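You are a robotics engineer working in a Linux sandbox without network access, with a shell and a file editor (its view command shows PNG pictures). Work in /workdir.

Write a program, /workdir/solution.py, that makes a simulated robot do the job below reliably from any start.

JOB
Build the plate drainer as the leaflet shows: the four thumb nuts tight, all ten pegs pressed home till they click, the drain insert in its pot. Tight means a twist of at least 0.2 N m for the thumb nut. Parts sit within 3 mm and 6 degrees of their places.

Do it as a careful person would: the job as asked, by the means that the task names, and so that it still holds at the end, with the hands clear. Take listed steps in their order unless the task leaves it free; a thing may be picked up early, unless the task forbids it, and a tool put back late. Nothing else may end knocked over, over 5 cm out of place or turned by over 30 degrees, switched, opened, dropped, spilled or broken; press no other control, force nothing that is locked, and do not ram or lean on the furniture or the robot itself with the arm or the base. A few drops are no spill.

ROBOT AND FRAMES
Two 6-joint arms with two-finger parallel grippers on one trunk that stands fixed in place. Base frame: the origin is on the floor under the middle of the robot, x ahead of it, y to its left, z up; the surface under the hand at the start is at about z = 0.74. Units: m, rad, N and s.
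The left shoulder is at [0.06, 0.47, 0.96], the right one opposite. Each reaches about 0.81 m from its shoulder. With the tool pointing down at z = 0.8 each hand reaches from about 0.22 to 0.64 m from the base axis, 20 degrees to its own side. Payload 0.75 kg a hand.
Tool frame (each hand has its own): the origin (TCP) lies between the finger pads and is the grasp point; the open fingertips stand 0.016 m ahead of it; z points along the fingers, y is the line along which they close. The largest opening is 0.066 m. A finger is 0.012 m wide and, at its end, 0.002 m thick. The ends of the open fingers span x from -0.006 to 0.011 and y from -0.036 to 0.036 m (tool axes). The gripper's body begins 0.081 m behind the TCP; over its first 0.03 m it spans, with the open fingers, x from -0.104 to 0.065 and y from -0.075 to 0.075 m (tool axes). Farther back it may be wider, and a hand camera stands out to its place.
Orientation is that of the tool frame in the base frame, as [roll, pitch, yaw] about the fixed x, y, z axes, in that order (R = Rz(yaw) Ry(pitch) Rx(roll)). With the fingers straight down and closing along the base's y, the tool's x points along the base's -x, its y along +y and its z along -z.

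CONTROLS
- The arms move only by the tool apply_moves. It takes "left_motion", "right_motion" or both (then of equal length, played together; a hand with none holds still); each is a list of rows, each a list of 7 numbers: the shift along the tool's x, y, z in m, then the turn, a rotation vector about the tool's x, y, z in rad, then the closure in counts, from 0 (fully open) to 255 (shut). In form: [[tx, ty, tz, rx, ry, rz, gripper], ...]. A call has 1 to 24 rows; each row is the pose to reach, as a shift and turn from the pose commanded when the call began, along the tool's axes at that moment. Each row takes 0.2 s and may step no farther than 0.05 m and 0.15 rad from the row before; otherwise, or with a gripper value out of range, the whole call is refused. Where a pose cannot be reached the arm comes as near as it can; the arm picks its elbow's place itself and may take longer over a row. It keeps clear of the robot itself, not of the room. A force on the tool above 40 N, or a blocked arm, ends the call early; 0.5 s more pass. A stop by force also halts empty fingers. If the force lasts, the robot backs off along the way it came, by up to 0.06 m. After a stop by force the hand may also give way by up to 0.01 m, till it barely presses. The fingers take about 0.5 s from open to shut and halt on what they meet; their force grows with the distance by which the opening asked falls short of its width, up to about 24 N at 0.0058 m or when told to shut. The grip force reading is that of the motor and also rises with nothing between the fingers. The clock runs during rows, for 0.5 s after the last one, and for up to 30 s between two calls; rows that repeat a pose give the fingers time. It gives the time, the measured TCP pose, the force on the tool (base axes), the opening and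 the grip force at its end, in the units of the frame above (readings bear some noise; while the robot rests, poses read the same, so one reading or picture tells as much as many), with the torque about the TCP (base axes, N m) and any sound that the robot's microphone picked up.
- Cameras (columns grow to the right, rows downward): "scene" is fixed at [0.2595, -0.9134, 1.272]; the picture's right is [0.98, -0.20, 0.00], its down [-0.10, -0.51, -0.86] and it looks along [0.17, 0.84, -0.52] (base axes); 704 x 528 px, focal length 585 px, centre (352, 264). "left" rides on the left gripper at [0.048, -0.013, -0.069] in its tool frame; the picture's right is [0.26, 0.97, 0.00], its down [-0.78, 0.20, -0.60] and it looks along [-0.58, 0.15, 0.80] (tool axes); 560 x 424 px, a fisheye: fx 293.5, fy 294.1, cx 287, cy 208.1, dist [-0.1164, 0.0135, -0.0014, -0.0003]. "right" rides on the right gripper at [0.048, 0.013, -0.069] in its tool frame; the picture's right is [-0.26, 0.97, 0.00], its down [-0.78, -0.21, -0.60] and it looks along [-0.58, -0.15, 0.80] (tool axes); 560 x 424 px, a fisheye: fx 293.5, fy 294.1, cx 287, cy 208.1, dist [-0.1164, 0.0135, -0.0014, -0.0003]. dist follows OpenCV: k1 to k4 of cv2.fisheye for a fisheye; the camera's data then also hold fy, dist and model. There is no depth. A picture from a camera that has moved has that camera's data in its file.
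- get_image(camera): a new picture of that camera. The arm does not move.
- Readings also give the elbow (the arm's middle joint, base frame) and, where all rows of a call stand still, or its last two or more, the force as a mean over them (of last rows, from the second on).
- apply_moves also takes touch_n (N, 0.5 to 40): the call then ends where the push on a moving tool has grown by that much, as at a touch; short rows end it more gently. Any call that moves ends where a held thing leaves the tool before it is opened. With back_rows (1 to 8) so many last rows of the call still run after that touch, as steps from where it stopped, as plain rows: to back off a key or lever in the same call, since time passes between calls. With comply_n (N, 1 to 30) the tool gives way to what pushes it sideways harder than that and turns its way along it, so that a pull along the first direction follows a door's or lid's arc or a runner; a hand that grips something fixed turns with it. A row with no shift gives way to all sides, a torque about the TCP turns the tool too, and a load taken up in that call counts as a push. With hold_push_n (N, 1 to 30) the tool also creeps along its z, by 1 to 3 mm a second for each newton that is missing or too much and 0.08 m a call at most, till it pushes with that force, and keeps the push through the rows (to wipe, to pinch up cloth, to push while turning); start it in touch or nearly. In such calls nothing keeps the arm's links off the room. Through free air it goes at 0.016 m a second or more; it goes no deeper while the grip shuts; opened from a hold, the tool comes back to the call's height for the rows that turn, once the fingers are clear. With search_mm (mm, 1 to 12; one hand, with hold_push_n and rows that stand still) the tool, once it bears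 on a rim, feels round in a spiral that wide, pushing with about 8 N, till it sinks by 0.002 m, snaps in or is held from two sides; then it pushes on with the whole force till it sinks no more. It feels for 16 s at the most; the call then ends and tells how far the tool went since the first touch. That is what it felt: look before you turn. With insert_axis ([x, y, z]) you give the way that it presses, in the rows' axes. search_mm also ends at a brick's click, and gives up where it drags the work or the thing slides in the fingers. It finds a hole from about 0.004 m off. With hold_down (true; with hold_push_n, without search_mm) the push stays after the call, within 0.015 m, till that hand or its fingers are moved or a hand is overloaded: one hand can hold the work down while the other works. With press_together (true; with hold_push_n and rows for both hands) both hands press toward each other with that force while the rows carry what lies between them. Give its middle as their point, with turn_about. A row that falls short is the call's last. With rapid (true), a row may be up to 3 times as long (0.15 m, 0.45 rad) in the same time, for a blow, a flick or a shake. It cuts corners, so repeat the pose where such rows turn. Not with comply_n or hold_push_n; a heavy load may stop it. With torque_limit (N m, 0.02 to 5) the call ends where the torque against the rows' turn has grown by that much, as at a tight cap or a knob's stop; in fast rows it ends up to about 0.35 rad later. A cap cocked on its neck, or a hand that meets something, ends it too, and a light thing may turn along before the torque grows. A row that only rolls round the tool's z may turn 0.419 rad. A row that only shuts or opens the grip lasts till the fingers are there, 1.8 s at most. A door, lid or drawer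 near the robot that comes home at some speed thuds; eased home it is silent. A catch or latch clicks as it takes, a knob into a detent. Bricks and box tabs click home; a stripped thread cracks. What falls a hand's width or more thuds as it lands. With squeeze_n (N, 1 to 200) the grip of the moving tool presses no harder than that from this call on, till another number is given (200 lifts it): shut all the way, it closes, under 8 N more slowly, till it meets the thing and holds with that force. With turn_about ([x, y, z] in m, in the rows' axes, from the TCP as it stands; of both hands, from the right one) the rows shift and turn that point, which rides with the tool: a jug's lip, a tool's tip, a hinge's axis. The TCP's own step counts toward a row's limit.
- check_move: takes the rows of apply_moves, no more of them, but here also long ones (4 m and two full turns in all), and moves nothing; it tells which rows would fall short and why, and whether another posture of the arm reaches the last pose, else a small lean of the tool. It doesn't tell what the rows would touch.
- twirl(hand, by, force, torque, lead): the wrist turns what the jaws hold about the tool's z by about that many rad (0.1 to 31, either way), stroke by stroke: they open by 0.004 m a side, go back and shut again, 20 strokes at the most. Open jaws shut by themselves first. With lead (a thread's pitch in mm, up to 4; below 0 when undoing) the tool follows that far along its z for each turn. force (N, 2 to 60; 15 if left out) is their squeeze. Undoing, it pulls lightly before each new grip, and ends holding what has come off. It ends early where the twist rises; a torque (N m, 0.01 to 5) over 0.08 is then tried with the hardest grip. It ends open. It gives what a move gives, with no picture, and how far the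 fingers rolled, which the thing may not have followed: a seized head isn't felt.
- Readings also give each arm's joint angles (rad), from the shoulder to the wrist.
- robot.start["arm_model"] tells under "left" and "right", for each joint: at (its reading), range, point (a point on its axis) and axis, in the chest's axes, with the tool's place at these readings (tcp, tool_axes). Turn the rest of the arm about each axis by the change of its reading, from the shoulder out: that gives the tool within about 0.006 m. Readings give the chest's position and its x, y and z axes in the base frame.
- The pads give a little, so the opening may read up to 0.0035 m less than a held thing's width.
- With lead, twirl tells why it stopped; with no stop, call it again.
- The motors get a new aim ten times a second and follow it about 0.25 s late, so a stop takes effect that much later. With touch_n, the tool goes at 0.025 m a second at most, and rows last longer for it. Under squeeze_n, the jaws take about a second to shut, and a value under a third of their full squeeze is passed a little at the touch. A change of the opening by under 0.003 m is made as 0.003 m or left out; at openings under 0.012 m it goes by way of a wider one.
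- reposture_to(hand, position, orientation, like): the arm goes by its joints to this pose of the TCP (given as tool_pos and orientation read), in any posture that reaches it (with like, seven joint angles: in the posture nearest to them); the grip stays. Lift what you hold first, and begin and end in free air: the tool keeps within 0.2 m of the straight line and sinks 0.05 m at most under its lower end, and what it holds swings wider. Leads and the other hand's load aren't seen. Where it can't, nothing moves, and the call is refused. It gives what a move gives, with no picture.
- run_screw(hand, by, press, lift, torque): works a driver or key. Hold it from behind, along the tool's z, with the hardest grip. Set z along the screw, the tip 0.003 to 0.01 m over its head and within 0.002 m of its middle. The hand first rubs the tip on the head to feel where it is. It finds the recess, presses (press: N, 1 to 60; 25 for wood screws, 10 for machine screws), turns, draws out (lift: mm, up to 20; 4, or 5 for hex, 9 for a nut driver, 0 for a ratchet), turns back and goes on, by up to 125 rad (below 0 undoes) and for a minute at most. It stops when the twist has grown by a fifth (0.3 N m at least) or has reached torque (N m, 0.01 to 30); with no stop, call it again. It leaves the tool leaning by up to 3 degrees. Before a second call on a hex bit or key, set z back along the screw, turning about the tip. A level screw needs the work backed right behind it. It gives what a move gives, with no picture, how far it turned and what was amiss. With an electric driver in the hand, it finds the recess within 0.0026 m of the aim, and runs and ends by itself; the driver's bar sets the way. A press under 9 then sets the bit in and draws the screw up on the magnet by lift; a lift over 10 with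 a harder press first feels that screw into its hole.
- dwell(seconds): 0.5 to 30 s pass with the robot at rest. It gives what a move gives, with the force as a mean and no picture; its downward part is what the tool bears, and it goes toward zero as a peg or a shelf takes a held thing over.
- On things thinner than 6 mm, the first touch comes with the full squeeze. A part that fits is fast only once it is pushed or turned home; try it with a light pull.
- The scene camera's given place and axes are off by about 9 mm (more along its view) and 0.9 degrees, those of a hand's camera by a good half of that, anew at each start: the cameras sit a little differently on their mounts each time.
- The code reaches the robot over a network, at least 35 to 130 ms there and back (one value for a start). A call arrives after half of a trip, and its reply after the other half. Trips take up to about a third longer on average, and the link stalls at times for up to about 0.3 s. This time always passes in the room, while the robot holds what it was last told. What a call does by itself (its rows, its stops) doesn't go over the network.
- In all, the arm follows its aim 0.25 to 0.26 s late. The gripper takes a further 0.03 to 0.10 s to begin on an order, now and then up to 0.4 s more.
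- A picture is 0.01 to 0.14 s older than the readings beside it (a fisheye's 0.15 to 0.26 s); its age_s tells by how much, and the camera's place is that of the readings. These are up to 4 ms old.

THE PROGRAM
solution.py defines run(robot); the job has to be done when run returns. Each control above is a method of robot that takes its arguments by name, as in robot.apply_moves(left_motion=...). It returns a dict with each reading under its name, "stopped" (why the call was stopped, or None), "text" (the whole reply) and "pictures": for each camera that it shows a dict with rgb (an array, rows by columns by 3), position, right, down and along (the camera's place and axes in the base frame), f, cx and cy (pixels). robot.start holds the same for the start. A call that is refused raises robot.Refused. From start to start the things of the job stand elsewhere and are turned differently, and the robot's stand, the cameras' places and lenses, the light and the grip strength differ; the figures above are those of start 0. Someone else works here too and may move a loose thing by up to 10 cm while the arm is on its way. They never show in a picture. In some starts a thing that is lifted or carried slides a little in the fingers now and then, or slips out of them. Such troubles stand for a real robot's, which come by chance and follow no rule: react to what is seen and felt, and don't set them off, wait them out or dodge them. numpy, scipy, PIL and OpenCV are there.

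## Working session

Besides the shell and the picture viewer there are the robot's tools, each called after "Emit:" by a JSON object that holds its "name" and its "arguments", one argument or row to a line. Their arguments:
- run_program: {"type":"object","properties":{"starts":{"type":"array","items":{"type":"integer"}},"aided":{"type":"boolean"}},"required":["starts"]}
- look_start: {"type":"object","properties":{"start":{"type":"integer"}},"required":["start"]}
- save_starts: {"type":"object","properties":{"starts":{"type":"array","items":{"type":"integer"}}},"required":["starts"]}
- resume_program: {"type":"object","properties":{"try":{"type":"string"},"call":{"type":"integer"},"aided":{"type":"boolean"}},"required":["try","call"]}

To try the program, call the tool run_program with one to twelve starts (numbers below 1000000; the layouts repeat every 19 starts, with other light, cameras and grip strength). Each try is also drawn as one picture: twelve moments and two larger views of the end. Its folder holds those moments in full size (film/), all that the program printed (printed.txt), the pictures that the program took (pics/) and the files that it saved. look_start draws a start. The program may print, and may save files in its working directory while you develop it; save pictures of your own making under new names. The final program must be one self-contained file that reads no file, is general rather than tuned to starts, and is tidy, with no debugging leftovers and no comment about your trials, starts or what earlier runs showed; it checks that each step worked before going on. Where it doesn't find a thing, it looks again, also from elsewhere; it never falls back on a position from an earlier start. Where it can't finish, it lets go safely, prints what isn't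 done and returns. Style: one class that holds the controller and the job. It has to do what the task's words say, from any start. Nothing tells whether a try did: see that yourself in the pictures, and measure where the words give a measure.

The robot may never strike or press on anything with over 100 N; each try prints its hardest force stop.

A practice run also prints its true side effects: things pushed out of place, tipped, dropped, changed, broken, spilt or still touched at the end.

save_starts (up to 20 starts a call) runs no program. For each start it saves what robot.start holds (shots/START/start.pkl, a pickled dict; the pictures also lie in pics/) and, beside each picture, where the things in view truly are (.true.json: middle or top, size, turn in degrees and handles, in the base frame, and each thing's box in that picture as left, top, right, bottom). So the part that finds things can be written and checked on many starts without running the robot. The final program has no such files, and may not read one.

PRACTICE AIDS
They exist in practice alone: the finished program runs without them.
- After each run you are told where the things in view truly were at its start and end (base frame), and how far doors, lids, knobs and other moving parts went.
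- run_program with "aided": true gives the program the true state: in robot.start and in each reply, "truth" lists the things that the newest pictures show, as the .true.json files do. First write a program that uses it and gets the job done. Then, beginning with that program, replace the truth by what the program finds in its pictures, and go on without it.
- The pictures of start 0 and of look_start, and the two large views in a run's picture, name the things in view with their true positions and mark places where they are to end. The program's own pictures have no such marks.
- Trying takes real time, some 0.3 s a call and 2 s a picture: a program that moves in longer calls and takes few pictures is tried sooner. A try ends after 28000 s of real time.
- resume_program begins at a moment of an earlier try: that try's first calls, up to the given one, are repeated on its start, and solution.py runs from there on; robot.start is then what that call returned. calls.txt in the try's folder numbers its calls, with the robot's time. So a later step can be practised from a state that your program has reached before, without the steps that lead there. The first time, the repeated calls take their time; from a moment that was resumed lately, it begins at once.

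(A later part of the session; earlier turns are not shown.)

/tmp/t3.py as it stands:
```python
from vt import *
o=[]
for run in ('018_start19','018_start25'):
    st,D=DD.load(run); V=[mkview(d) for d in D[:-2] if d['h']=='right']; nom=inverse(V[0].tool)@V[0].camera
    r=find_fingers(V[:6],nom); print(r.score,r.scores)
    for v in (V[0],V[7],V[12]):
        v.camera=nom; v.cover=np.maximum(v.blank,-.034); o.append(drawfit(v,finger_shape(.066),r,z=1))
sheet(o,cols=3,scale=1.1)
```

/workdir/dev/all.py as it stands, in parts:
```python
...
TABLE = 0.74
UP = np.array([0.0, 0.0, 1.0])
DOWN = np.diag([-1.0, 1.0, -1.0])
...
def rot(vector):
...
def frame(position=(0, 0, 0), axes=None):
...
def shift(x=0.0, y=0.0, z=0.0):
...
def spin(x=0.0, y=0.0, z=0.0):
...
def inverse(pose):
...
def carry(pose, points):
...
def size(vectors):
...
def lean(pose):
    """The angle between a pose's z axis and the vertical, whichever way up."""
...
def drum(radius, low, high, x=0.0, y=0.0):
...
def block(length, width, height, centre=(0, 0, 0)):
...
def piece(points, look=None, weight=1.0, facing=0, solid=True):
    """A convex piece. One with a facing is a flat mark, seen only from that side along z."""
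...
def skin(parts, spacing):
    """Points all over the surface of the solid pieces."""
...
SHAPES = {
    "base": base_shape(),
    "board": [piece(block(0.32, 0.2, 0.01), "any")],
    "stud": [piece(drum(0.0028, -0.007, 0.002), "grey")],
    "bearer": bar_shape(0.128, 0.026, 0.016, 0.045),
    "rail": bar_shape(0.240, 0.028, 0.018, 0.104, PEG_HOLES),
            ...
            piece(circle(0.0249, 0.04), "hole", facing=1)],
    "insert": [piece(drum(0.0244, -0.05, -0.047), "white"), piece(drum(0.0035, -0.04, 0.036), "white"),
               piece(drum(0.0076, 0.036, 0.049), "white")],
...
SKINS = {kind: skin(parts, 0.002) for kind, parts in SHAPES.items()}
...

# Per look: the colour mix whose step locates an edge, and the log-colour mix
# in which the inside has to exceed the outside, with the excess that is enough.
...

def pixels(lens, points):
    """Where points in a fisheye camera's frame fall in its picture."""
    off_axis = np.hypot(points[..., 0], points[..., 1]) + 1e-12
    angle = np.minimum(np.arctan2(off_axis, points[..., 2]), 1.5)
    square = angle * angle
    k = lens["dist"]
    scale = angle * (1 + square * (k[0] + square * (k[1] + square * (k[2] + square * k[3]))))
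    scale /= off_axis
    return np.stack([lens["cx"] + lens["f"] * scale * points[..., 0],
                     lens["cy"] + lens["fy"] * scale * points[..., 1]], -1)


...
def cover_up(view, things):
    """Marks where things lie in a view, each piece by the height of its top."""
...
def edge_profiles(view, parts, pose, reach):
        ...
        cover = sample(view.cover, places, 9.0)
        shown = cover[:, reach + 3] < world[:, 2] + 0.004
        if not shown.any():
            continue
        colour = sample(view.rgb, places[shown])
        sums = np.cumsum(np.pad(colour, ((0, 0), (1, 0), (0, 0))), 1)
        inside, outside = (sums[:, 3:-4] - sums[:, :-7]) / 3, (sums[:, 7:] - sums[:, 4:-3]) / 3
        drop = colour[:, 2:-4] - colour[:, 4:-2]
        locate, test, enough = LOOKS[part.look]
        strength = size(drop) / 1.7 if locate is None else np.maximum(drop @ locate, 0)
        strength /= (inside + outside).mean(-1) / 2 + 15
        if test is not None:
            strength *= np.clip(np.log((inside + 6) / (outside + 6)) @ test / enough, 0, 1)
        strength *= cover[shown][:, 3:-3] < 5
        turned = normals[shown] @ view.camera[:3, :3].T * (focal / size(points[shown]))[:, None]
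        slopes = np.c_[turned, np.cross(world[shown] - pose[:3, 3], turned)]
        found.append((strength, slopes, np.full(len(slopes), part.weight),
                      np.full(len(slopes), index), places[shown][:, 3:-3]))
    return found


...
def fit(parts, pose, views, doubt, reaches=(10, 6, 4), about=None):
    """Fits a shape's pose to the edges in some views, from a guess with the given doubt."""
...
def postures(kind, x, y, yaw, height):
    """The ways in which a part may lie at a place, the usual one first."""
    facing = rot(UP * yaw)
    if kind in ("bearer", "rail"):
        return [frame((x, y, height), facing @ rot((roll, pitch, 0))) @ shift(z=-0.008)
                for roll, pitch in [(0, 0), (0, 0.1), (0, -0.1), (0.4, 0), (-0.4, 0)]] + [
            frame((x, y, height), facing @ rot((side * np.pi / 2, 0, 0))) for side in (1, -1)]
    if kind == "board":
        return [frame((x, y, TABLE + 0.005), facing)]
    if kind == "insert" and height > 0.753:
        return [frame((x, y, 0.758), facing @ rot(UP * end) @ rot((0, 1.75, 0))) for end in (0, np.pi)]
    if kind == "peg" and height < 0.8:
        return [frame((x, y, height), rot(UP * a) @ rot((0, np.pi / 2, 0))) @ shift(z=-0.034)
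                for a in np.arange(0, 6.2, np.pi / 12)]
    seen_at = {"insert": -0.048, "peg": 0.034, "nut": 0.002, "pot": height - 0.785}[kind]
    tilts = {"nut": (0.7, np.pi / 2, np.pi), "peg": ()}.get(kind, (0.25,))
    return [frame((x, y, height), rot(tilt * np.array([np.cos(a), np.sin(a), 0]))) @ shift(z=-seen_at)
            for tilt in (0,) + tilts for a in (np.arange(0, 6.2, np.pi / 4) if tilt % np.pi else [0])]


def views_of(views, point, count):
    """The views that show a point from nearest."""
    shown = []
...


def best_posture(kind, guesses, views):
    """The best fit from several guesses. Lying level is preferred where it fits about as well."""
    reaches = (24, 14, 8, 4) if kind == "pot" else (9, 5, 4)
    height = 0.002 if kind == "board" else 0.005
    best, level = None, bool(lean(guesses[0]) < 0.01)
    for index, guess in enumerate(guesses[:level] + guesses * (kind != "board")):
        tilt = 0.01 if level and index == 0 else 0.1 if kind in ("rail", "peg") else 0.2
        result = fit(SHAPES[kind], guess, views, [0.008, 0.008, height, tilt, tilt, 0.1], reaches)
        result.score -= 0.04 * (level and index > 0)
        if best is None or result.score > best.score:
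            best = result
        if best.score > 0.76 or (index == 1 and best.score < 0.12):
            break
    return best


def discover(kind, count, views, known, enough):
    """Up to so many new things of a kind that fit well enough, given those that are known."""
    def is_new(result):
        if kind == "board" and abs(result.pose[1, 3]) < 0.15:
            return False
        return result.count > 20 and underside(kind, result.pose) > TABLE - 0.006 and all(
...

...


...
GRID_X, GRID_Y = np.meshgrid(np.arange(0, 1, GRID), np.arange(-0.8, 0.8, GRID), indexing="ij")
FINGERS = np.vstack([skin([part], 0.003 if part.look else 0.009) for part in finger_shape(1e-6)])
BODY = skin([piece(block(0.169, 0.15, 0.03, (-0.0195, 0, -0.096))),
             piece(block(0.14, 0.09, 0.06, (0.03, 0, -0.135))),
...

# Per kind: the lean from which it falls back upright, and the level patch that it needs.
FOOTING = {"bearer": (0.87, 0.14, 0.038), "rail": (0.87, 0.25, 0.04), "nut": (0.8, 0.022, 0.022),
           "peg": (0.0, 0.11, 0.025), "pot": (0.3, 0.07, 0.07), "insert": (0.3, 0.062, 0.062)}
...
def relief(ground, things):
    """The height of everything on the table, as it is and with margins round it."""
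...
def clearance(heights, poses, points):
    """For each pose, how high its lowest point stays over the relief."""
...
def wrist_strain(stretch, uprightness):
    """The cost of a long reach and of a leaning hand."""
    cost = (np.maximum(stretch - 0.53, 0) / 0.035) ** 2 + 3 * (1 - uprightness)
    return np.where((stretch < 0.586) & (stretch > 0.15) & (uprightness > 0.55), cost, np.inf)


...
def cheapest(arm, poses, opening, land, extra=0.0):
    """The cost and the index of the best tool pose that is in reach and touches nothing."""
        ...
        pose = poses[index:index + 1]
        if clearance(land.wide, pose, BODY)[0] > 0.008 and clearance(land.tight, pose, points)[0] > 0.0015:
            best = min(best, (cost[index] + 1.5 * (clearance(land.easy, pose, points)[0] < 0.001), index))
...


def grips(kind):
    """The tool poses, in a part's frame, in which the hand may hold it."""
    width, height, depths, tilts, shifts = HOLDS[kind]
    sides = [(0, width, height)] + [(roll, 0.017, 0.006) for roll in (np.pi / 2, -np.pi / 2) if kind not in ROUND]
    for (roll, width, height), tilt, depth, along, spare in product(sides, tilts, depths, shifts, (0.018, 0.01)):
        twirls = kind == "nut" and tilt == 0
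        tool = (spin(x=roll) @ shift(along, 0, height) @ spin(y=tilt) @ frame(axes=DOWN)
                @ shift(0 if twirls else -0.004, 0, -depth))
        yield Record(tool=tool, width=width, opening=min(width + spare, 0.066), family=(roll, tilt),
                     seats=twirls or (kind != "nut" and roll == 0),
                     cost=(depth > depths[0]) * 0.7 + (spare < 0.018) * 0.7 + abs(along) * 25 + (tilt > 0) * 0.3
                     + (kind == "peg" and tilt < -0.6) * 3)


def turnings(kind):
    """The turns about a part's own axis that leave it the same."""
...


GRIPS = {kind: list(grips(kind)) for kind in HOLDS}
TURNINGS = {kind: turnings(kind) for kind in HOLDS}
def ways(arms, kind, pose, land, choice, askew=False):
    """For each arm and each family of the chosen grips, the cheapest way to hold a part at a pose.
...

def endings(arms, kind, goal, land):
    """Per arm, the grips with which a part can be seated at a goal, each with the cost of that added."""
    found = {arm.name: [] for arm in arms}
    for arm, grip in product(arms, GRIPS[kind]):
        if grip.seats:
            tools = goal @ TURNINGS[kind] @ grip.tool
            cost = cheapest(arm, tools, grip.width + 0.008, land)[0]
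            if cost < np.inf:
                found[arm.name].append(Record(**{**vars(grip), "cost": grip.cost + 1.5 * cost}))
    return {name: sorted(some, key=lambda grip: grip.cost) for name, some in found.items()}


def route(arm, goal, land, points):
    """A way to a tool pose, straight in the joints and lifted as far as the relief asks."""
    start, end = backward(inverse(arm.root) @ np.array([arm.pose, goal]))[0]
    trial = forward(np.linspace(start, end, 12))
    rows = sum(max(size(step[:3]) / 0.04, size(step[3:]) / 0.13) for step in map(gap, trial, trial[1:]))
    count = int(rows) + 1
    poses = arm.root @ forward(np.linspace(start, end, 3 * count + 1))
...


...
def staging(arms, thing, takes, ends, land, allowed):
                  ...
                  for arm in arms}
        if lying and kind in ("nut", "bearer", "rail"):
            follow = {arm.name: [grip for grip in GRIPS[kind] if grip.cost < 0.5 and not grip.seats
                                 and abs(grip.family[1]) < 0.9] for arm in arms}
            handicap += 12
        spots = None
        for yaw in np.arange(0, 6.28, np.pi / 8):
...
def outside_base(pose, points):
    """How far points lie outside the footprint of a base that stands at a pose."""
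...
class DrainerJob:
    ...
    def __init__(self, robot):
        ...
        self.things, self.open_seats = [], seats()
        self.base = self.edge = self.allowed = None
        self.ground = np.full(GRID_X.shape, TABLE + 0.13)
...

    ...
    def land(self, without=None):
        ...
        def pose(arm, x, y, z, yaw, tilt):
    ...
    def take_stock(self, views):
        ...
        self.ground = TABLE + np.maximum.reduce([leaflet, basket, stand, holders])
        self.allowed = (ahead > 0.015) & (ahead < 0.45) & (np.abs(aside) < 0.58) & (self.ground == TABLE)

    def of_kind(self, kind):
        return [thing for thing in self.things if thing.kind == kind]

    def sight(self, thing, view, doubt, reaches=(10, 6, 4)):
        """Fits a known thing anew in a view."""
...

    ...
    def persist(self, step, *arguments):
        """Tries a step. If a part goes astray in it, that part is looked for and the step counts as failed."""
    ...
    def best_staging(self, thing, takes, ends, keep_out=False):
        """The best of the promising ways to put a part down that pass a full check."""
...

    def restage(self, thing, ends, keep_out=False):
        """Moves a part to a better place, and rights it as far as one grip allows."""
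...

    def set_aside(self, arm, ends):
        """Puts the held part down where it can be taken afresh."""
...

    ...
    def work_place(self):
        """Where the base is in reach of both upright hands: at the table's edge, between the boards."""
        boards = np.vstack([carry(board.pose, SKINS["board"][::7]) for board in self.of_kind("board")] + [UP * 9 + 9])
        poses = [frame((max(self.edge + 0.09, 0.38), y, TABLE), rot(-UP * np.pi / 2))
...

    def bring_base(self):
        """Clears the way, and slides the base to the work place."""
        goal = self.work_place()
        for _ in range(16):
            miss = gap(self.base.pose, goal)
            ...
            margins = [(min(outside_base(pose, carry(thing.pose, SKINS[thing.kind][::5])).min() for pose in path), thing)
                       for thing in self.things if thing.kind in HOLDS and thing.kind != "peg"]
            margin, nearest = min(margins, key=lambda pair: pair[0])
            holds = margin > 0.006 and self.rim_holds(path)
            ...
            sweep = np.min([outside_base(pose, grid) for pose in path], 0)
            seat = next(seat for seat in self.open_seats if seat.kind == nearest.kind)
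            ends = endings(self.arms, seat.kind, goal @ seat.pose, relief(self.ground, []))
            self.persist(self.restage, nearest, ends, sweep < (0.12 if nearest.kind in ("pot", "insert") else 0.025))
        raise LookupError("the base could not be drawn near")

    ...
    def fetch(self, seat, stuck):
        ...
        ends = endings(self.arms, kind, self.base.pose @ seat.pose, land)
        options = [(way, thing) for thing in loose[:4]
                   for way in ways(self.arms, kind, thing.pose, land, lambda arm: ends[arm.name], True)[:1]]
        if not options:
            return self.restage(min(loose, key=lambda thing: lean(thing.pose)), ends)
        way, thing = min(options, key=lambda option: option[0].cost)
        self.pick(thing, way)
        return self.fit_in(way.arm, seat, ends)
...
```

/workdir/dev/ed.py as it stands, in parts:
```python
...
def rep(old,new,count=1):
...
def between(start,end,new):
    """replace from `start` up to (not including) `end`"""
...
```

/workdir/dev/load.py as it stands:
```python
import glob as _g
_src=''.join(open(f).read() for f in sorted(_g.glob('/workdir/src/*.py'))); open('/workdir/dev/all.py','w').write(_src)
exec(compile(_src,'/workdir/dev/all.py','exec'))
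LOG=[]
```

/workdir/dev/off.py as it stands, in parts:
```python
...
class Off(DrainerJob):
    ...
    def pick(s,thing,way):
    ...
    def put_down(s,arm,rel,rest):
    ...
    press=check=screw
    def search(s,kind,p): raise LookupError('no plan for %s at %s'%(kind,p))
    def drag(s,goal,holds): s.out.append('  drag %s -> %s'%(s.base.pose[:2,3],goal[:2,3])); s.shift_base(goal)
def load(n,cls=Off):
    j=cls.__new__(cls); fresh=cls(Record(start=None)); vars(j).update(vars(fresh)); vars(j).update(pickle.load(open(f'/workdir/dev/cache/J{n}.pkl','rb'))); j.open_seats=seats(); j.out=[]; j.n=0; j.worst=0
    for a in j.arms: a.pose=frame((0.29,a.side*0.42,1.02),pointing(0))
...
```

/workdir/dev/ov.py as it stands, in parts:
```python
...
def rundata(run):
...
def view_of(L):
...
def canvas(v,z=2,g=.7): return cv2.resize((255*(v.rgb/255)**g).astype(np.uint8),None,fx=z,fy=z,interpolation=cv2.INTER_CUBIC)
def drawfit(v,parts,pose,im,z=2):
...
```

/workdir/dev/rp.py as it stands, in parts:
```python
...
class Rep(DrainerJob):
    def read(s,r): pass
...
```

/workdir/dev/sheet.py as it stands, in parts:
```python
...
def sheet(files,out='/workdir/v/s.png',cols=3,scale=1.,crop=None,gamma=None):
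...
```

View /workdir/v/s.png

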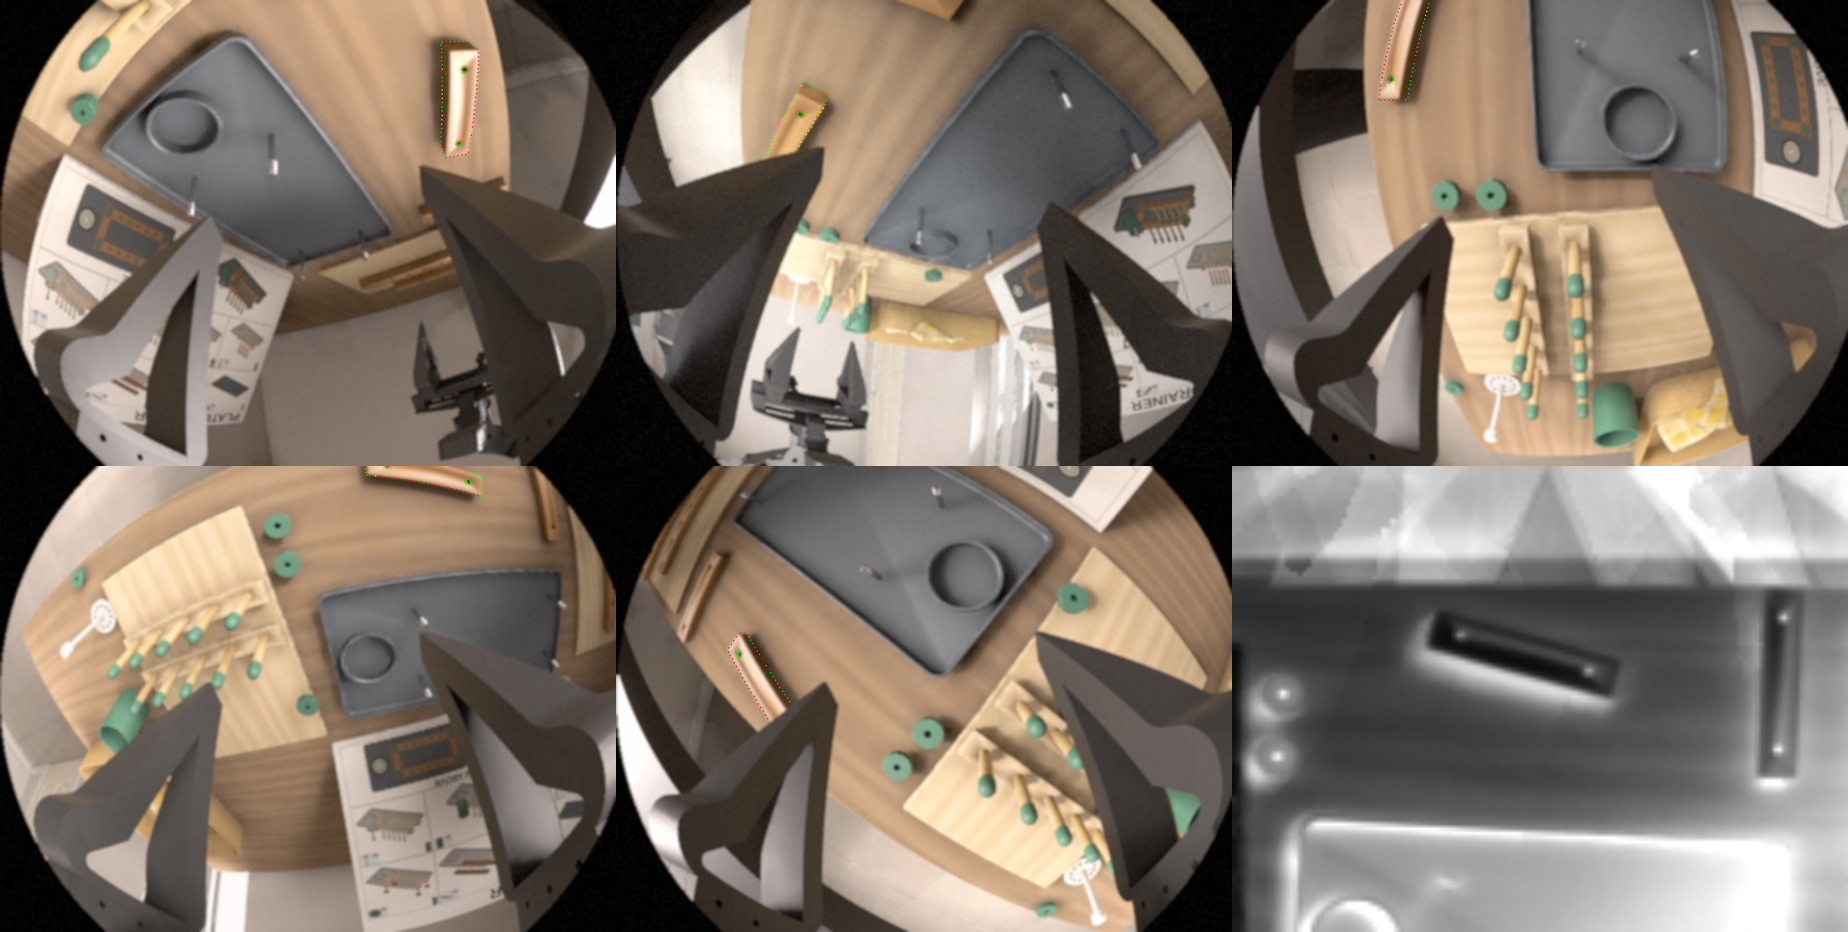

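```bash
cd /workdir; cp -r src /tmp/src_ctx9a; cat > dev/e1.py <<'EOF'
exec(open('/workdir/dev/ed.py').read())
between('# Per look: the colour mix','def pixels(','''# Per look: the colour mix whose step locates an edge, and log-colour mixes
# in one of which the inside has to exceed the outside by about one.
LOOKS = {
    "grey": ((-1, 0, 1), [(-6.7, 0, 6.7)]),
    "green": ((-1, 1, 0), [(-8.3, 8.3, 0)]),
    "hole": ((-1, 0, 0), [(-5, 0, 0)]),
    "bright": ((0.3, 0.3, 0.4), [(0, 0, 5)]),
    "wood": (None, [(10, 0, -10), (2.5, 0, 0)]),
    "pale": (None, [(-5, 0, 10)]),
    "white": (None, [(-10, 0, 10), (0, 0, 3)]),
    "any": (None, []),
}


''')
rep('locate, test, enough = LOOKS[part.look]','locate, tests = LOOKS[part.look]')
rep('''        if test is not None:
            strength *= np.clip(np.log((inside + 6) / (outside + 6)) @ test / enough, 0, 1)
''','''        if tests:
            strength *= np.clip(np.inner(np.log((inside + 6) / (outside + 6)), tests).max(-1), 0, 1)
''')
rep('''piece(drum(0.0035, -0.04, 0.036), "white"),''','''piece(drum(0.0035, -0.04, 0.036), "white", 0.5),''')
rep('''    "stud": [piece(drum(0.0028, -0.007, 0.002), "grey")],
''','')
between('def best_posture(','def discover(','''def best_posture(kind, guesses, views):
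    """The best fit from several guesses. Lying level is preferred where it fits about as well."""
    def attempt(guess, level, reaches):
        tilt = 0.01 if level else 0.1 if kind in ("rail", "peg") else 0.2
        doubt = [0.008, 0.008, 0.002 if kind == "board" else 0.005, tilt, tilt, 0.1]
        result = fit(SHAPES[kind], guess, views, doubt, (24, 14, 8, 4) if kind == "pot" else reaches)
        return result.score - 0.04 * (not level), level, result

    trials = [attempt(guesses[0], True, (9, 5, 4))] if lean(guesses[0]) < 0.01 else []
    for guess in guesses * (kind != "board"):
        merit = max((trial[0] for trial in trials), default=0)
        if merit > 0.76 or (len(trials) == 2 and merit < 0.12 and lean(guesses[0]) < 0.01):
            break
        trials.append(attempt(guess, False, (9, 5, 4)))
    for merit, level, result in sorted(trials, key=lambda trial: -trial[0])[:4]:
        if 0.2 < merit and max(trial[0] for trial in trials) < 0.7:
            trials.append(attempt(result.pose, level, (18, 10, 6, 4)))
    return max(trials, key=lambda trial: trial[0])[2]


''')
EOF
python3 dev/e1.py; cat > dev/t6.py <<'EOF'
exec(open('/workdir/dev/rp.py').read())
for run,ns,kind in (('039_start42',(283,285,287),'nut'),):
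  D=rundata(run); V=[view_of(D['by'][n]) for n in ns]; known=V[-1].things
  t0=time.time(); f=discover(kind,1,V,known,.56); print([(x.pose[:3,3]*1000,x.pose[:3,2]) for x in f],time.time()-t0)
  for v in V: cover_up(v,known)
  r=best_posture('nut',postures('nut',.341,-.113,0,.753),V); print(r.score,r.scores,r.pose[:3,3]*1000,r.pose[:3,2])
  sheet([drawfit(v,SHAPES['nut'],r.pose,canvas(v,3),3)[0:700,400:1600] for v in V],'v/s.png',3,.5)
EOF
./py dev/t6.py
```

```text
[] 2.08422589302063
0.4176578986847377 [0.46 0.24 0.  ] [ 338.74 -111.5   759.46] [ 0.06  0.02 -1.  ]
```

```bash
cd /workdir; cat > dev/t6.py <<'EOF'
exec(open('/workdir/dev/rp.py').read())
D=rundata('039_start42'); V=[view_of(D['by'][n]) for n in (283,285,287)]; known=V[-1].things
for v in V: cover_up(v,known)
R=[]
for a in np.arange(0,6.2,np.pi/8):
    g=frame((.341,-.112,.759),rot(np.pi/2*np.array([np.cos(a),np.sin(a),0])))
    r=fit(SHAPES['nut'],g,V,[.008,.008,.005,.2,.2,.1],(18,10,6,4)); R.append(r); print('%.2f'%r.score,r.count,r.scores,r.pose[:3,3]*1000,r.pose[:3,2])
r=max(R,key=lambda r:r.score); ims=[]
for v in V:
    im=drawfit(v,SHAPES['nut'],r.pose,canvas(v,5),5); u=(pixels(v.lens,carry(inverse(v.camera),r.pose[:3,3]))*5).astype(int); y=max(u[1]-200,0); ims.append(im[y:y+400,u[0]-200:u[0]+200])
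sheet(ims,'v/s.png',3,1)
EOF
./py dev/t6.py
```

```text
0.36 123 [0.46 0.12 0.01] [ 339.45 -111.81  759.03] [ 0.02 -0.98  0.19]
0.62 107 [0.66 0.3  0.  ] [ 339.22 -112.65  759.58] [ 0.36 -0.93 -0.04]
0.38 107 [0.42 0.17 0.  ] [ 337.64 -111.49  759.52] [ 0.69 -0.72  0.01]
0.26 104 [0.28 0.15 0.  ] [ 339.98 -111.59  758.17] [ 0.92 -0.38 -0.05]
0.23 92 [0.25 0.1  0.  ] [ 340.74 -109.01  760.08] [ 1.    0.02 -0.04]
0.26 87 [0.3  0.07 0.  ] [ 341.73 -107.89  757.84] [ 0.92  0.39 -0.03]
0.26 97 [0.29 0.12 0.  ] [ 339.03 -109.92  758.37] [ 0.72  0.7  -0.07]
0.24 107 [0.27 0.08 0.  ] [ 339.51 -112.21  759.66] [0.37 0.93 0.  ]
0.40 111 [0.42 0.27 0.  ] [ 339.25 -114.34  761.15] [-0.04  1.   -0.05]
0.50 123 [0.64 0.13 0.01] [ 340.84 -116.37  759.02] [-0.37  0.93  0.05]
0.36 121 [0.42 0.2  0.14] [ 339.61 -113.88  759.9 ] [-0.7   0.71  0.02]
0.31 113 [0.35 0.1  0.34] [ 338.52 -111.51  758.72] [-0.93  0.36  0.02]
0.25 106 [0.28 0.07 0.32] [ 338.61 -110.59  760.38] [-1.    0.02 -0.  ]
0.23 88 [0.26 0.06 0.  ] [ 338.92 -109.15  761.69] [-0.93 -0.37 -0.05]
0.21 114 [0.23 0.27 0.  ] [ 344.88 -112.52  757.55] [-0.7  -0.72  0.05]
0.28 103 [0.3  0.19 0.  ] [ 342.33 -112.66  756.77] [-0.36 -0.93 -0.01]
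```

View /workdir/v/s.png

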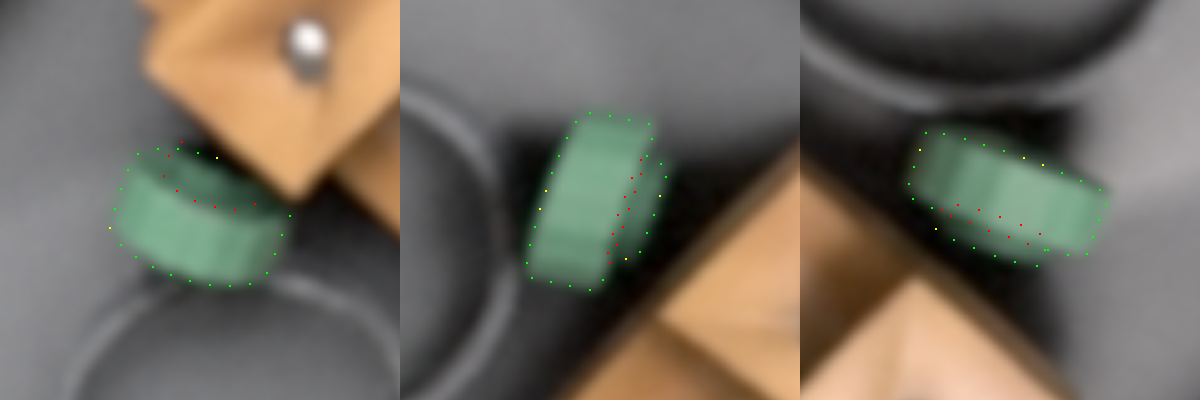

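```bash
cd /workdir; cat > dev/e1.py <<'EOF'
exec(open('/workdir/dev/ed.py').read())
between('''    seen_at = {"insert"''','def views_of(','''    seen_at = {"insert": -0.048, "peg": 0.034, "nut": 0.002, "pot": height - 0.785}[kind]
    tilts = {"nut": [(0.7, 8), (np.pi / 2, 16), (np.pi, 1)], "peg": []}.get(kind, [(0.25, 8)])
    return [frame((x, y, height + 0.004 * (tilt > 1)), rot(tilt * np.array([np.cos(a), np.sin(a), 0])))
            @ shift(z=-seen_at) for tilt, count in [(0, 1)] + tilts for a in np.arange(count) * 2 * np.pi / count]


''')
rep('''0.005, tilt, tilt, 0.1]''','''0.005, tilt, tilt, 0.1 + tilt]''')
between('BODY = skin(','# Per kind: the lean from which','''BODY = skin([piece(block(0.066, 0.15, 0.026, (-0.007, 0, -0.09))),
             piece(block(0.071, 0.05, 0.041, (-0.0755, 0, -0.1145))),
             piece(block(0.039, 0.05, 0.021, (0.0455, 0, -0.0815))),
             piece(block(0.078, 0.07, 0.127, (-0.003, 0, -0.1665)))], 0.015)

# Where each kind may be held: width between the pads, roll and height of the grip on the part,
# how far out on the fingers it may lie, tilts of the hand (below zero the camera is low),
# shifts along a bar, and whether the part can be seated from there.
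TILTS = (0, 0.26, -0.26, 0.52, -0.52, -0.75)
STEEP = tuple(side * tilt for tilt in (0.66, 0.85, 1.1, 1.35, 1.6, 1.9, 2.2) for side in (1, -1))
BAR_HOLDS = [(0.017, roll, 0.006, (0.010, 0.013), TILTS, (0, 0.02, -0.02), False) for roll in (np.pi / 2, -np.pi / 2)]
HOLDS = {
    "bearer": [(0.026, 0, 0.002, (0.010, 0.013), TILTS, (0, 0.02, -0.02), True)] + BAR_HOLDS,
    "rail": [(0.028, 0, 0.002, (0.009, 0.013), TILTS, (0, 0.025, -0.025), True)] + BAR_HOLDS,
    "nut": [(0.0256, 0, 0.002, (0.0105, 0.013), (0,), (0,), True),
            (0.0256, 0, 0.002, (0.0105, 0.013), TILTS[1:5] + STEEP, (0,), False)],
    "peg": [(0.0116, 0, 0.031, (0.003, 0.013), TILTS[:5] + (-0.68,), (0,), True),
            (0.0116, 0, 0.031, (0.013, 0.0145), (-0.87, -0.97, -1.08), (0,), False),
            (0.01, 0, 0.01, (0.0125,), (-1.3, -1.57, -1.85), (0,), False)],
    "pot": [(0.056, 0, 0.028, (0.0,), TILTS, (0,), True)],
    "insert": [(0.015, 0, 0.042, (0.008, 0.013), TILTS + (-0.95,), (0,), True)]
    + [(0.007, 0, height, (0.01,), STEEP[2:], (0,), False) for height in (-0.02, 0.005)],
}

''')
rep('''    cost = (np.maximum(stretch - 0.53, 0) / 0.035) ** 2 + 3 * (1 - uprightness)
    return np.where((stretch < 0.586) & (stretch > 0.15) & (uprightness > 0.55), cost, np.inf)''',
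'''    cost = (np.maximum(stretch - 0.53, 0) / 0.035) ** 2 + 400 * np.maximum(stretch - 0.584, 0) + 3 * (1 - uprightness)
    return np.where((stretch < 0.595) & (stretch > 0.15) & (uprightness > 0.44), cost, np.inf)''')
rep('''clearance(land.tight, pose, points)[0] > 0.0015:''','''clearance(land.tight, pose, points)[0] > 0:''')
between('def grips(kind):','def turnings(','''def grips(kind):
    """The tool poses, in a part's frame, in which the hand may hold it."""
    for width, roll, height, depths, tilts, shifts, seats in HOLDS[kind]:
        for tilt, depth, along, spare in product(tilts, depths, shifts, (0.018, 0.01)):
            tool = (spin(x=roll) @ shift(along, 0, height) @ spin(y=tilt) @ frame(axes=DOWN)
                    @ shift(0 if kind == "nut" and seats else -0.004, 0, -depth))
            yield Record(tool=tool, width=width, opening=min(width + spare, 0.066), seats=seats,
                         tilt=tilt, family=(roll, tilt, height),
                         cost=(depth > depths[0]) * 0.7 + (spare < 0.018) * 0.7 + abs(along) * 25 + (tilt > 0) * 0.3
                         + (kind == "peg") * 8 * max(-tilt - 0.52, 0))


''')
between('def endings(','def route(','''def endings(arms, kind, goal, land):
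    """Per arm, the grips with which a part can be seated at a goal, each with the cost of that added.

    A peg may also be taken steeply by its cap, and then be swivelled into one of those grips.
    """
    found = {arm.name: [] for arm in arms}
    for arm, grip in product(arms, GRIPS[kind]):
        if grip.seats:
            cost = cheapest(arm, goal @ TURNINGS[kind] @ grip.tool, grip.width + 0.008, land)[0]
        else:
            swivels = kind == "peg" and grip.tilt > -1.2
            cost = min((other.cost + 3 for other in found[arm.name] if swivels), default=np.inf)
        if cost < np.inf:
            found[arm.name].append(Record(**{**vars(grip), "cost": grip.cost + 1.5 * cost}))
    return {name: sorted(some, key=lambda grip: grip.cost) for name, some in found.items()}


''')
rep('''        if lying and kind in ("nut", "bearer", "rail"):
            follow = {arm.name: [grip for grip in GRIPS[kind] if grip.cost < 0.5 and not grip.seats
                                 and abs(grip.family[1]) < 0.9] for arm in arms}
            handicap += 12
''','''        if lying and kind != "peg":
            follow = {arm.name: [grip for grip in GRIPS[kind] if grip.cost < 0.5 and abs(grip.tilt) < 1.15]
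                      for arm in arms}
            handicap += 12
''')
rep('''"nut": (0.8, 0.022, 0.022)''','''"nut": (0.9, 0.022, 0.022)''')
between('    def restage(self','    def set_aside(','''    def takes(self, thing, land):
        return ways(self.arms, thing.kind, thing.pose, land, lambda arm: GRIPS[thing.kind], True)

    def restage(self, thing, ends=None, keep_out=False):
        """Moves a part to a better place and rights it as far as one grip allows. Tells whether it could."""
        if ends is None:
            seat = next(seat for seat in self.open_seats if seat.kind == thing.kind)
            ends = endings(self.arms, seat.kind, self.place @ seat.pose, relief(self.ground, []))
        takes = self.takes(thing, self.land())
        plan = takes and self.best_staging(thing, takes, ends, keep_out)
        if plan:
            self.pick(thing, plan.take)
            self.put_down(plan.take.arm, plan.released, plan.rested)
        return bool(plan)

    def make_room(self, thing, keep_out=False):
        """Moves away a loose neighbour of a part that the hand cannot get at, or else looks at it again."""
        def hindrance(other):
            frees = self.takes(thing, self.land(other))
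            return not frees, size(other.pose[:2, 3] - thing.pose[:2, 3]) - other.pose[2, 3]

        near = [other for other in self.loose() if other is not thing
                and size(other.pose[:2, 3] - thing.pose[:2, 3]) < 0.2]
        keep_out = keep_out | (np.hypot(GRID_X - thing.pose[0, 3], GRID_Y - thing.pose[1, 3]) < 0.2)
        if not any(self.restage(other, keep_out=keep_out) for other in sorted(near, key=hindrance)):
            raise InterruptedError(thing)

    def shove_off(self, thing, keep_out):
        if not self.restage(thing, keep_out=keep_out):
            self.make_room(thing, keep_out)

''')
rep('''    def sight(self, thing, view''','''    def loose(self):
        """The parts that are not yet fitted and can be put anywhere."""
        return [thing for thing in self.things if thing.kind in HOLDS and thing.kind != "peg" and not thing.seat]

    def sight(self, thing, view''')
rep('''        goal = self.work_place()
        for _ in range(16):''','''        goal = self.place
        for _ in range(16):''')
rep('''                       for thing in self.things if thing.kind in HOLDS and thing.kind != "peg"]
            margin''','''                       for thing in self.loose()]
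            margin''')
between('''            seat = next(seat for seat in self.open_seats if seat.kind == nearest.kind)''','''        raise LookupError("the base could''','''            self.persist(self.shove_off, nearest, sweep < (0.12 if nearest.kind in ("pot", "insert") else 0.025))
''')
rep('''self.base = self.edge = self.allowed = None''','''self.base = self.place = self.edge = self.allowed = None''')
rep(''' & (self.ground == TABLE)
''',''' & (self.ground == TABLE)
        self.place = self.work_place()
''')
between('''        boards = np.vstack([carry(board''','    def bring_base','''        def merit(pose):
            room = [outside_base(pose, carry(board.pose, SKINS["board"][::7])).min() for board in self.of_kind("board")]
            return min(room + [0.008]) - 0.2 * abs(pose[1, 3] + 0.015)

        return max((frame((max(self.edge + 0.09, 0.38), y, TABLE), rot(-UP * np.pi / 2))
                    for y in np.arange(-0.06, 0.06, 0.002)), key=merit)

''')
rep('''        if not options:
            return self.restage(min(loose, key=lambda thing: lean(thing.pose)), ends)
''','''        if not options:
            loose.sort(key=lambda thing: lean(thing.pose))
            return any(self.restage(thing, ends) for thing in loose) or self.make_room(loose[0])
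''')
rep('for thing in loose[:4]\n','for thing in loose\n')
EOF
python3 dev/e1.py; sed -i 's/j.open_seats=seats();/j.open_seats=seats(); j.place=j.work_place();/' dev/off.py; time ./py dev/off.py
```

```text
19(0) base y-15 picks 23 worst 3.4 4s
20(1) base y-15 picks 24 worst 3.4 4s
21(2) base y-15 picks 25 worst 4.8 4s
22(3) base y22 picks 26 worst 5.6 5s
23(4) base y-15 picks 26 worst 3.2 5s
24(5) base y-29 picks 24 worst 4.3 5s
25(6) base y-15 picks 24 worst 5.7 4s
26(7) base y-15 picks 23 worst 3.3 4s
27(8) base y-31 picks 26 worst 3.6 5s
28(9) base y-15 picks 24 worst 3.5 4s
29(10) base y-15 picks 23 worst 4.3 4s
30(11) base y-15 picks 25 worst 4.6 5s
31(12) base y20 picks 24 worst 5.4 4s
33(14) base y16 picks 12 worst 6.1 4s FAIL no plan for nut at [ 0.687 -0.144  0.747]
34(15) base y-15 picks 24 worst 6.3 4s
35(16) base y-15 picks 12 worst 4.5 4s FAIL no plan for nut at [ 0.499 -0.475  0.747]
36(17) base y20 picks 25 worst 5.9 5s
37(18) base y-21 picks 24 worst 3.0 4s
38(0) base y-15 picks 23 worst 3.4 4s
40(2) base y-31 picks 24 worst 6.6 4s
41(3) base y22 picks 26 worst 5.6 5s
42(4) base y-15 picks 5 worst 0.4 2s FAIL no plan for bearer at [ 0.38  -0.016  0.74 ]
real	0m53.216s
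user	1m41.298s
sys	0m0.943s
```

```bash
cd /workdir; for n in 33 35 27 30; do echo "== $n"; grep -v 'pick peg' v/off$n.txt | cut -c1-170; done; sed -i "s/    def search(s,kind,p): raise LookupError('no plan for %s at %s'%(kind,p))/    def search(s,kind,p): raise LookupError('no plan for %s at %s'%(kind,p))\n    def persist(s,f,*a):\n        try: return f(*a)\n        except InterruptedError as e: s.search(e.args[0].kind,e.args[0].pose[:3,3])/" dev/off.py; ./py dev/t3.py 33 35
```

```text
== 33
  pick bearer [0.422 0.117 0.748] l0 L s0.510 t0 a0.00 c0.0 -> put [0.46  0.564 0.748] l0/0 L s0.414 t0
  pick nut [ 0.438 -0.127  0.747] l0 R s0.512 t0 a0.00 c0.0 -> put [ 0.424 -0.264  0.757] l0/0 R s0.419 t0
  drag [0.586 0.062] -> [0.423 0.016]
  pick bearer [0.46  0.564 0.748] l0 L s0.536 t29 a0.52 c4.4 => right bearer L s0.571 t29 c2.1
  pick bearer [0.634 0.308 0.758] l0 L s0.547 t14 a-0.26 c3.6 => left bearer L s0.441 t14 c0.2
  pick rail [0.608 0.467 0.76 ] l0 L s0.498 t15 a-0.26 c0.7 => far rail L s0.548 t14 c0.4
  pick rail [0.556 0.378 0.759] l0 L s0.507 t0 a0.00 c0.0 => near rail L s0.527 t0 c0.0
  pick nut [ 0.424 -0.264  0.757] l0 R s0.419 t0 a0.00 c6.1 => far right nut R s0.587 t0 c4.1
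  pick nut [ 0.36  -0.349  0.747] l0 R s0.324 t0 a0.00 c0.0 => near right nut R s0.529 t0 c0.0
  pick pot [ 0.593 -0.184  0.79 ] l0 R s0.566 t30 a-0.52 c1.7 -> put [ 0.504 -0.448  0.78 ] l0/0 R s0.450 t29
  pick nut [ 0.686 -0.249  0.758] l0 R s0.566 t37 a-0.66 c1.9 -> put [0.376 0.068 0.787] l0/0 R s0.519 t37
  pick nut [0.376 0.068 0.787] l0 L s0.513 t0 a0.00 c0.0 => far left nut L s0.515 t0 c0.0
  pick insert [ 0.676 -0.323  0.803] l0 R s0.538 t29 a-0.52 c0.4 -> put [ 0.416 -0.468  0.79 ] l0/0 R s0.288 t29
== 35
  pick bearer [0.387 0.067 0.749] l0 R s0.553 t29 a-0.52 c1.0 -> put [ 0.588 -0.38   0.758] l0/0 R s0.500 t29
  pick nut [ 0.324 -0.076  0.747] l0 R s0.474 t0 a0.00 c0.0 -> put [ 0.364 -0.324  0.756] l0/0 R s0.337 t0
  pick pot [ 0.364 -0.226  0.779] l0 R s0.455 t29 a-0.52 c0.7 -> put [ 0.42  -0.548  0.78 ] l0/0 R s0.358 t29
  drag [ 0.515 -0.05 ] -> [ 0.38  -0.016]
  pick bearer [ 0.588 -0.38   0.758] l0 R s0.537 t0 a0.00 c0.1 => right bearer R s0.506 t0 c0.0
  pick bearer [0.51  0.412 0.748] l0 L s0.458 t0 a0.00 c2.3 => left bearer L s0.474 t0 c1.5
  pick rail [0.476 0.271 0.759] l0 L s0.415 t15 a-0.26 c0.6 => far rail L s0.541 t14 c0.3
  pick rail [0.482 0.336 0.759] l0 L s0.449 t0 a0.00 c0.0 => near rail L s0.531 t0 c0.0
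  pick nut [ 0.554 -0.339  0.756] l0 R s0.511 t0 a0.00 c0.0 => far right nut R s0.534 t0 c0.0
  pick nut [ 0.364 -0.324  0.756] l0 R s0.337 t0 a0.00 c0.0 => near right nut R s0.478 t0 c0.0
  pick nut [ 0.593 -0.242  0.753] l89 R s0.565 t30 a-1.10 c4.5 -> put [0.336 0.012 0.787] l25/0 R s0.528 t38
  pick nut [0.336 0.012 0.787] l0 L s0.537 t0 a0.00 c0.1 => far left nut L s0.504 t0 c0.0
  pick pot [ 0.42  -0.548  0.78 ] l0 R s0.423 t29 a-0.52 c0.7 -> put [ 0.556 -0.168  0.78 ] l0/0 R s0.489 t29
== 27
  pick bearer [0.336 0.043 0.746] l0 R s0.569 t14 a0.26 c1.8 -> put [ 0.556 -0.344  0.758] l0/0 R s0.543 t14
  pick nut [ 0.389 -0.198  0.748] l0 R s0.427 t0 a0.00 c0.0 -> put [ 0.352 -0.296  0.756] l0/0 R s0.341 t0
  drag [ 0.531 -0.052] -> [ 0.38  -0.032]
  pick bearer [ 0.556 -0.344  0.758] l0 R s0.514 t0 a0.00 c0.1 => right bearer R s0.494 t0 c0.0
  pick bearer [0.604 0.294 0.758] l0 L s0.519 t14 a0.26 c3.1 => left bearer L s0.522 t14 c0.1
  pick rail [0.488 0.244 0.759] l0 L s0.440 t15 a-0.26 c1.0 => far rail L s0.552 t14 c0.5
  pick rail [0.472 0.374 0.75 ] l0 L s0.426 t0 a0.00 c1.7 => near rail L s0.543 t0 c0.2
  pick nut [ 0.352 -0.296  0.756] l0 R s0.341 t0 a0.00 c0.0 => far right nut R s0.523 t0 c0.0
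  pick nut [ 0.552 -0.408  0.757] l0 R s0.497 t0 a0.00 c0.0 => near right nut R s0.465 t0 c0.0
  pick nut [ 0.522 -0.494  0.748] l0 R s0.561 t38 a0.66 c3.6 -> put [0.336 0.012 0.787] l0/0 R s0.520 t37
  pick nut [0.336 0.012 0.787] l0 L s0.536 t0 a0.00 c0.0 => far left nut L s0.514 t0 c0.0
  pick nut [ 0.6   -0.25   0.751] l46 R s0.551 t9 a-0.85 c1.1 -> put [0.336 0.012 0.787] l0/0 R s0.497 t48
  pick nut [0.336 0.012 0.787] l0 L s0.536 t0 a0.00 c0.0 => near left nut L s0.455 t0 c0.0
  pick pot [ 0.453 -0.527  0.78 ] l0 R s0.404 t0 a0.00 c1.5 => pot R s0.455 t0 c0.0
  pick insert [ 0.721 -0.398  0.757] l79 R s0.583 t25 a-2.20 c2.6 -> put [ 0.56  -0.36   0.766] l79/79 R s0.537 t25
  pick insert [ 0.56  -0.36   0.766] l79 R s0.498 t37 a-1.10 c1.0 -> put [ 0.56  -0.324  0.8  ] l0/0 R s0.542 t63
  pick insert [ 0.56  -0.324  0.8  ] l0 R s0.533 t0 a0.00 c0.0 => insert R s0.460 t0 c0.0
== 30
  pick bearer [0.409 0.12  0.748] l0 R s0.565 t42 a-0.75 c2.1 -> put [ 0.38  -0.492  0.748] l0/0 R s0.353 t42
  pick pot [ 0.391 -0.132  0.779] l0 R s0.478 t0 a0.00 c0.0 -> put [ 0.52  -0.504  0.78 ] l0/0 R s0.468 t0
  pick nut [ 0.343 -0.021  0.747] l0 R s0.531 t0 a0.00 c0.0 -> put [ 0.44  -0.528  0.747] l0/0 R s0.385 t0
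  drag [0.568 0.004] -> [ 0.417 -0.016]
  pick bearer [ 0.38  -0.492  0.748] l0 R s0.321 t0 a0.00 c0.1 => right bearer R s0.530 t0 c0.0
  pick bearer [0.594 0.273 0.759] l0 L s0.518 t14 a0.26 c3.1 => left bearer L s0.538 t14 c0.2
  pick rail [0.436 0.449 0.757] l0 L s0.456 t14 a0.26 c1.6 => far rail L s0.543 t14 c0.4
  pick rail [0.507 0.332 0.758] l0 L s0.423 t14 a-0.26 c0.5 => near rail L s0.506 t14 c0.1
  pick nut [ 0.44  -0.528  0.747] l0 R s0.385 t0 a0.00 c1.1 => far right nut R s0.560 t0 c0.7
  pick nut [ 0.354 -0.214  0.747] l0 R s0.390 t0 a0.00 c1.5 => near right nut R s0.499 t0 c0.0
  pick nut [ 0.642 -0.226  0.756] l0 R s0.554 t29 a-0.52 c1.0 -> put [0.372 0.068 0.787] l0/0 R s0.521 t29
  pick nut [0.372 0.068 0.787] l0 L s0.510 t0 a0.00 c0.0 => far left nut L s0.530 t0 c0.0
  pick nut [ 0.703 -0.326  0.752] l83 R s0.576 t25 a-1.90 c2.0 -> put [0.372 0.096 0.787] l51/0 R s0.520 t57
  pick nut [0.372 0.096 0.787] l0 L s0.488 t0 a0.00 c0.0 => near left nut L s0.466 t0 c0.0
  pick pot [ 0.52  -0.504  0.78 ] l0 R s0.468 t0 a0.00 c1.5 => pot R s0.491 t0 c0.0
  pick insert [ 0.443 -0.45   0.793] l0 R s0.396 t0 a0.00 c0.0 => insert R s0.496 t0 c0.0
33 no plan for nut at [ 0.687 -0.144  0.747]
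   pot [ 0.504 -0.448  0.78 ] axis [-0. -0.  1.] [('r', 0, np.float64(0.0)), ('r', -0.26, np.float64(0.2)), ('r', -0.52, np.float64(0.6)), ('r', 0.52, np.float64(0.9))]
   nut [ 0.687 -0.144  0.747] axis [ 0. -0.  1.] []
      reachable 18 best [[-0.0058, -0.85, 3.1032, 0.0071, -0.0043], [-0.0058, -0.85, 3.1032, 0.0071, -0.0043], [-0.0085, -0.85, 3.3825, 0.0037, -0.007]]
   insert [ 0.416 -0.468  0.79 ] axis [0. 0. 1.] [('r', 0, np.float64(0.0)), ('r', -0.26, np.float64(0.2)), ('r', 0.26, np.float64(0.4)), ('r', -0.52, np.float64(0.6))]
35 no plan for nut at [ 0.499 -0.475  0.747]
   pot [ 0.556 -0.168  0.78 ] axis [0. 0. 1.] [('r', -0.52, np.float64(0.7)), ('r', -0.75, np.float64(1.3)), ('r', -0.26, np.float64(1.6)), ('r', 0.26, np.float64(2.1))]
   nut [ 0.499 -0.475  0.747] axis [ 0. -0.  1.] []
      reachable 744 best [[-0.0061, 0.0, 0.0837, 0.003, -0.0046], [-0.0061, 0.0, 0.0837, 0.003, -0.0046], [-0.0086, 0.0, 0.0837, 0.0005, -0.0071]]
   insert [ 0.295 -0.447  0.793] axis [-0.006  0.007  1.   ] [('r', 0, np.float64(0.0)), ('r', -0.26, np.float64(0.2)), ('r', 0.26, np.float64(0.4)), ('r', -0.52, np.float64(0.7))]
```

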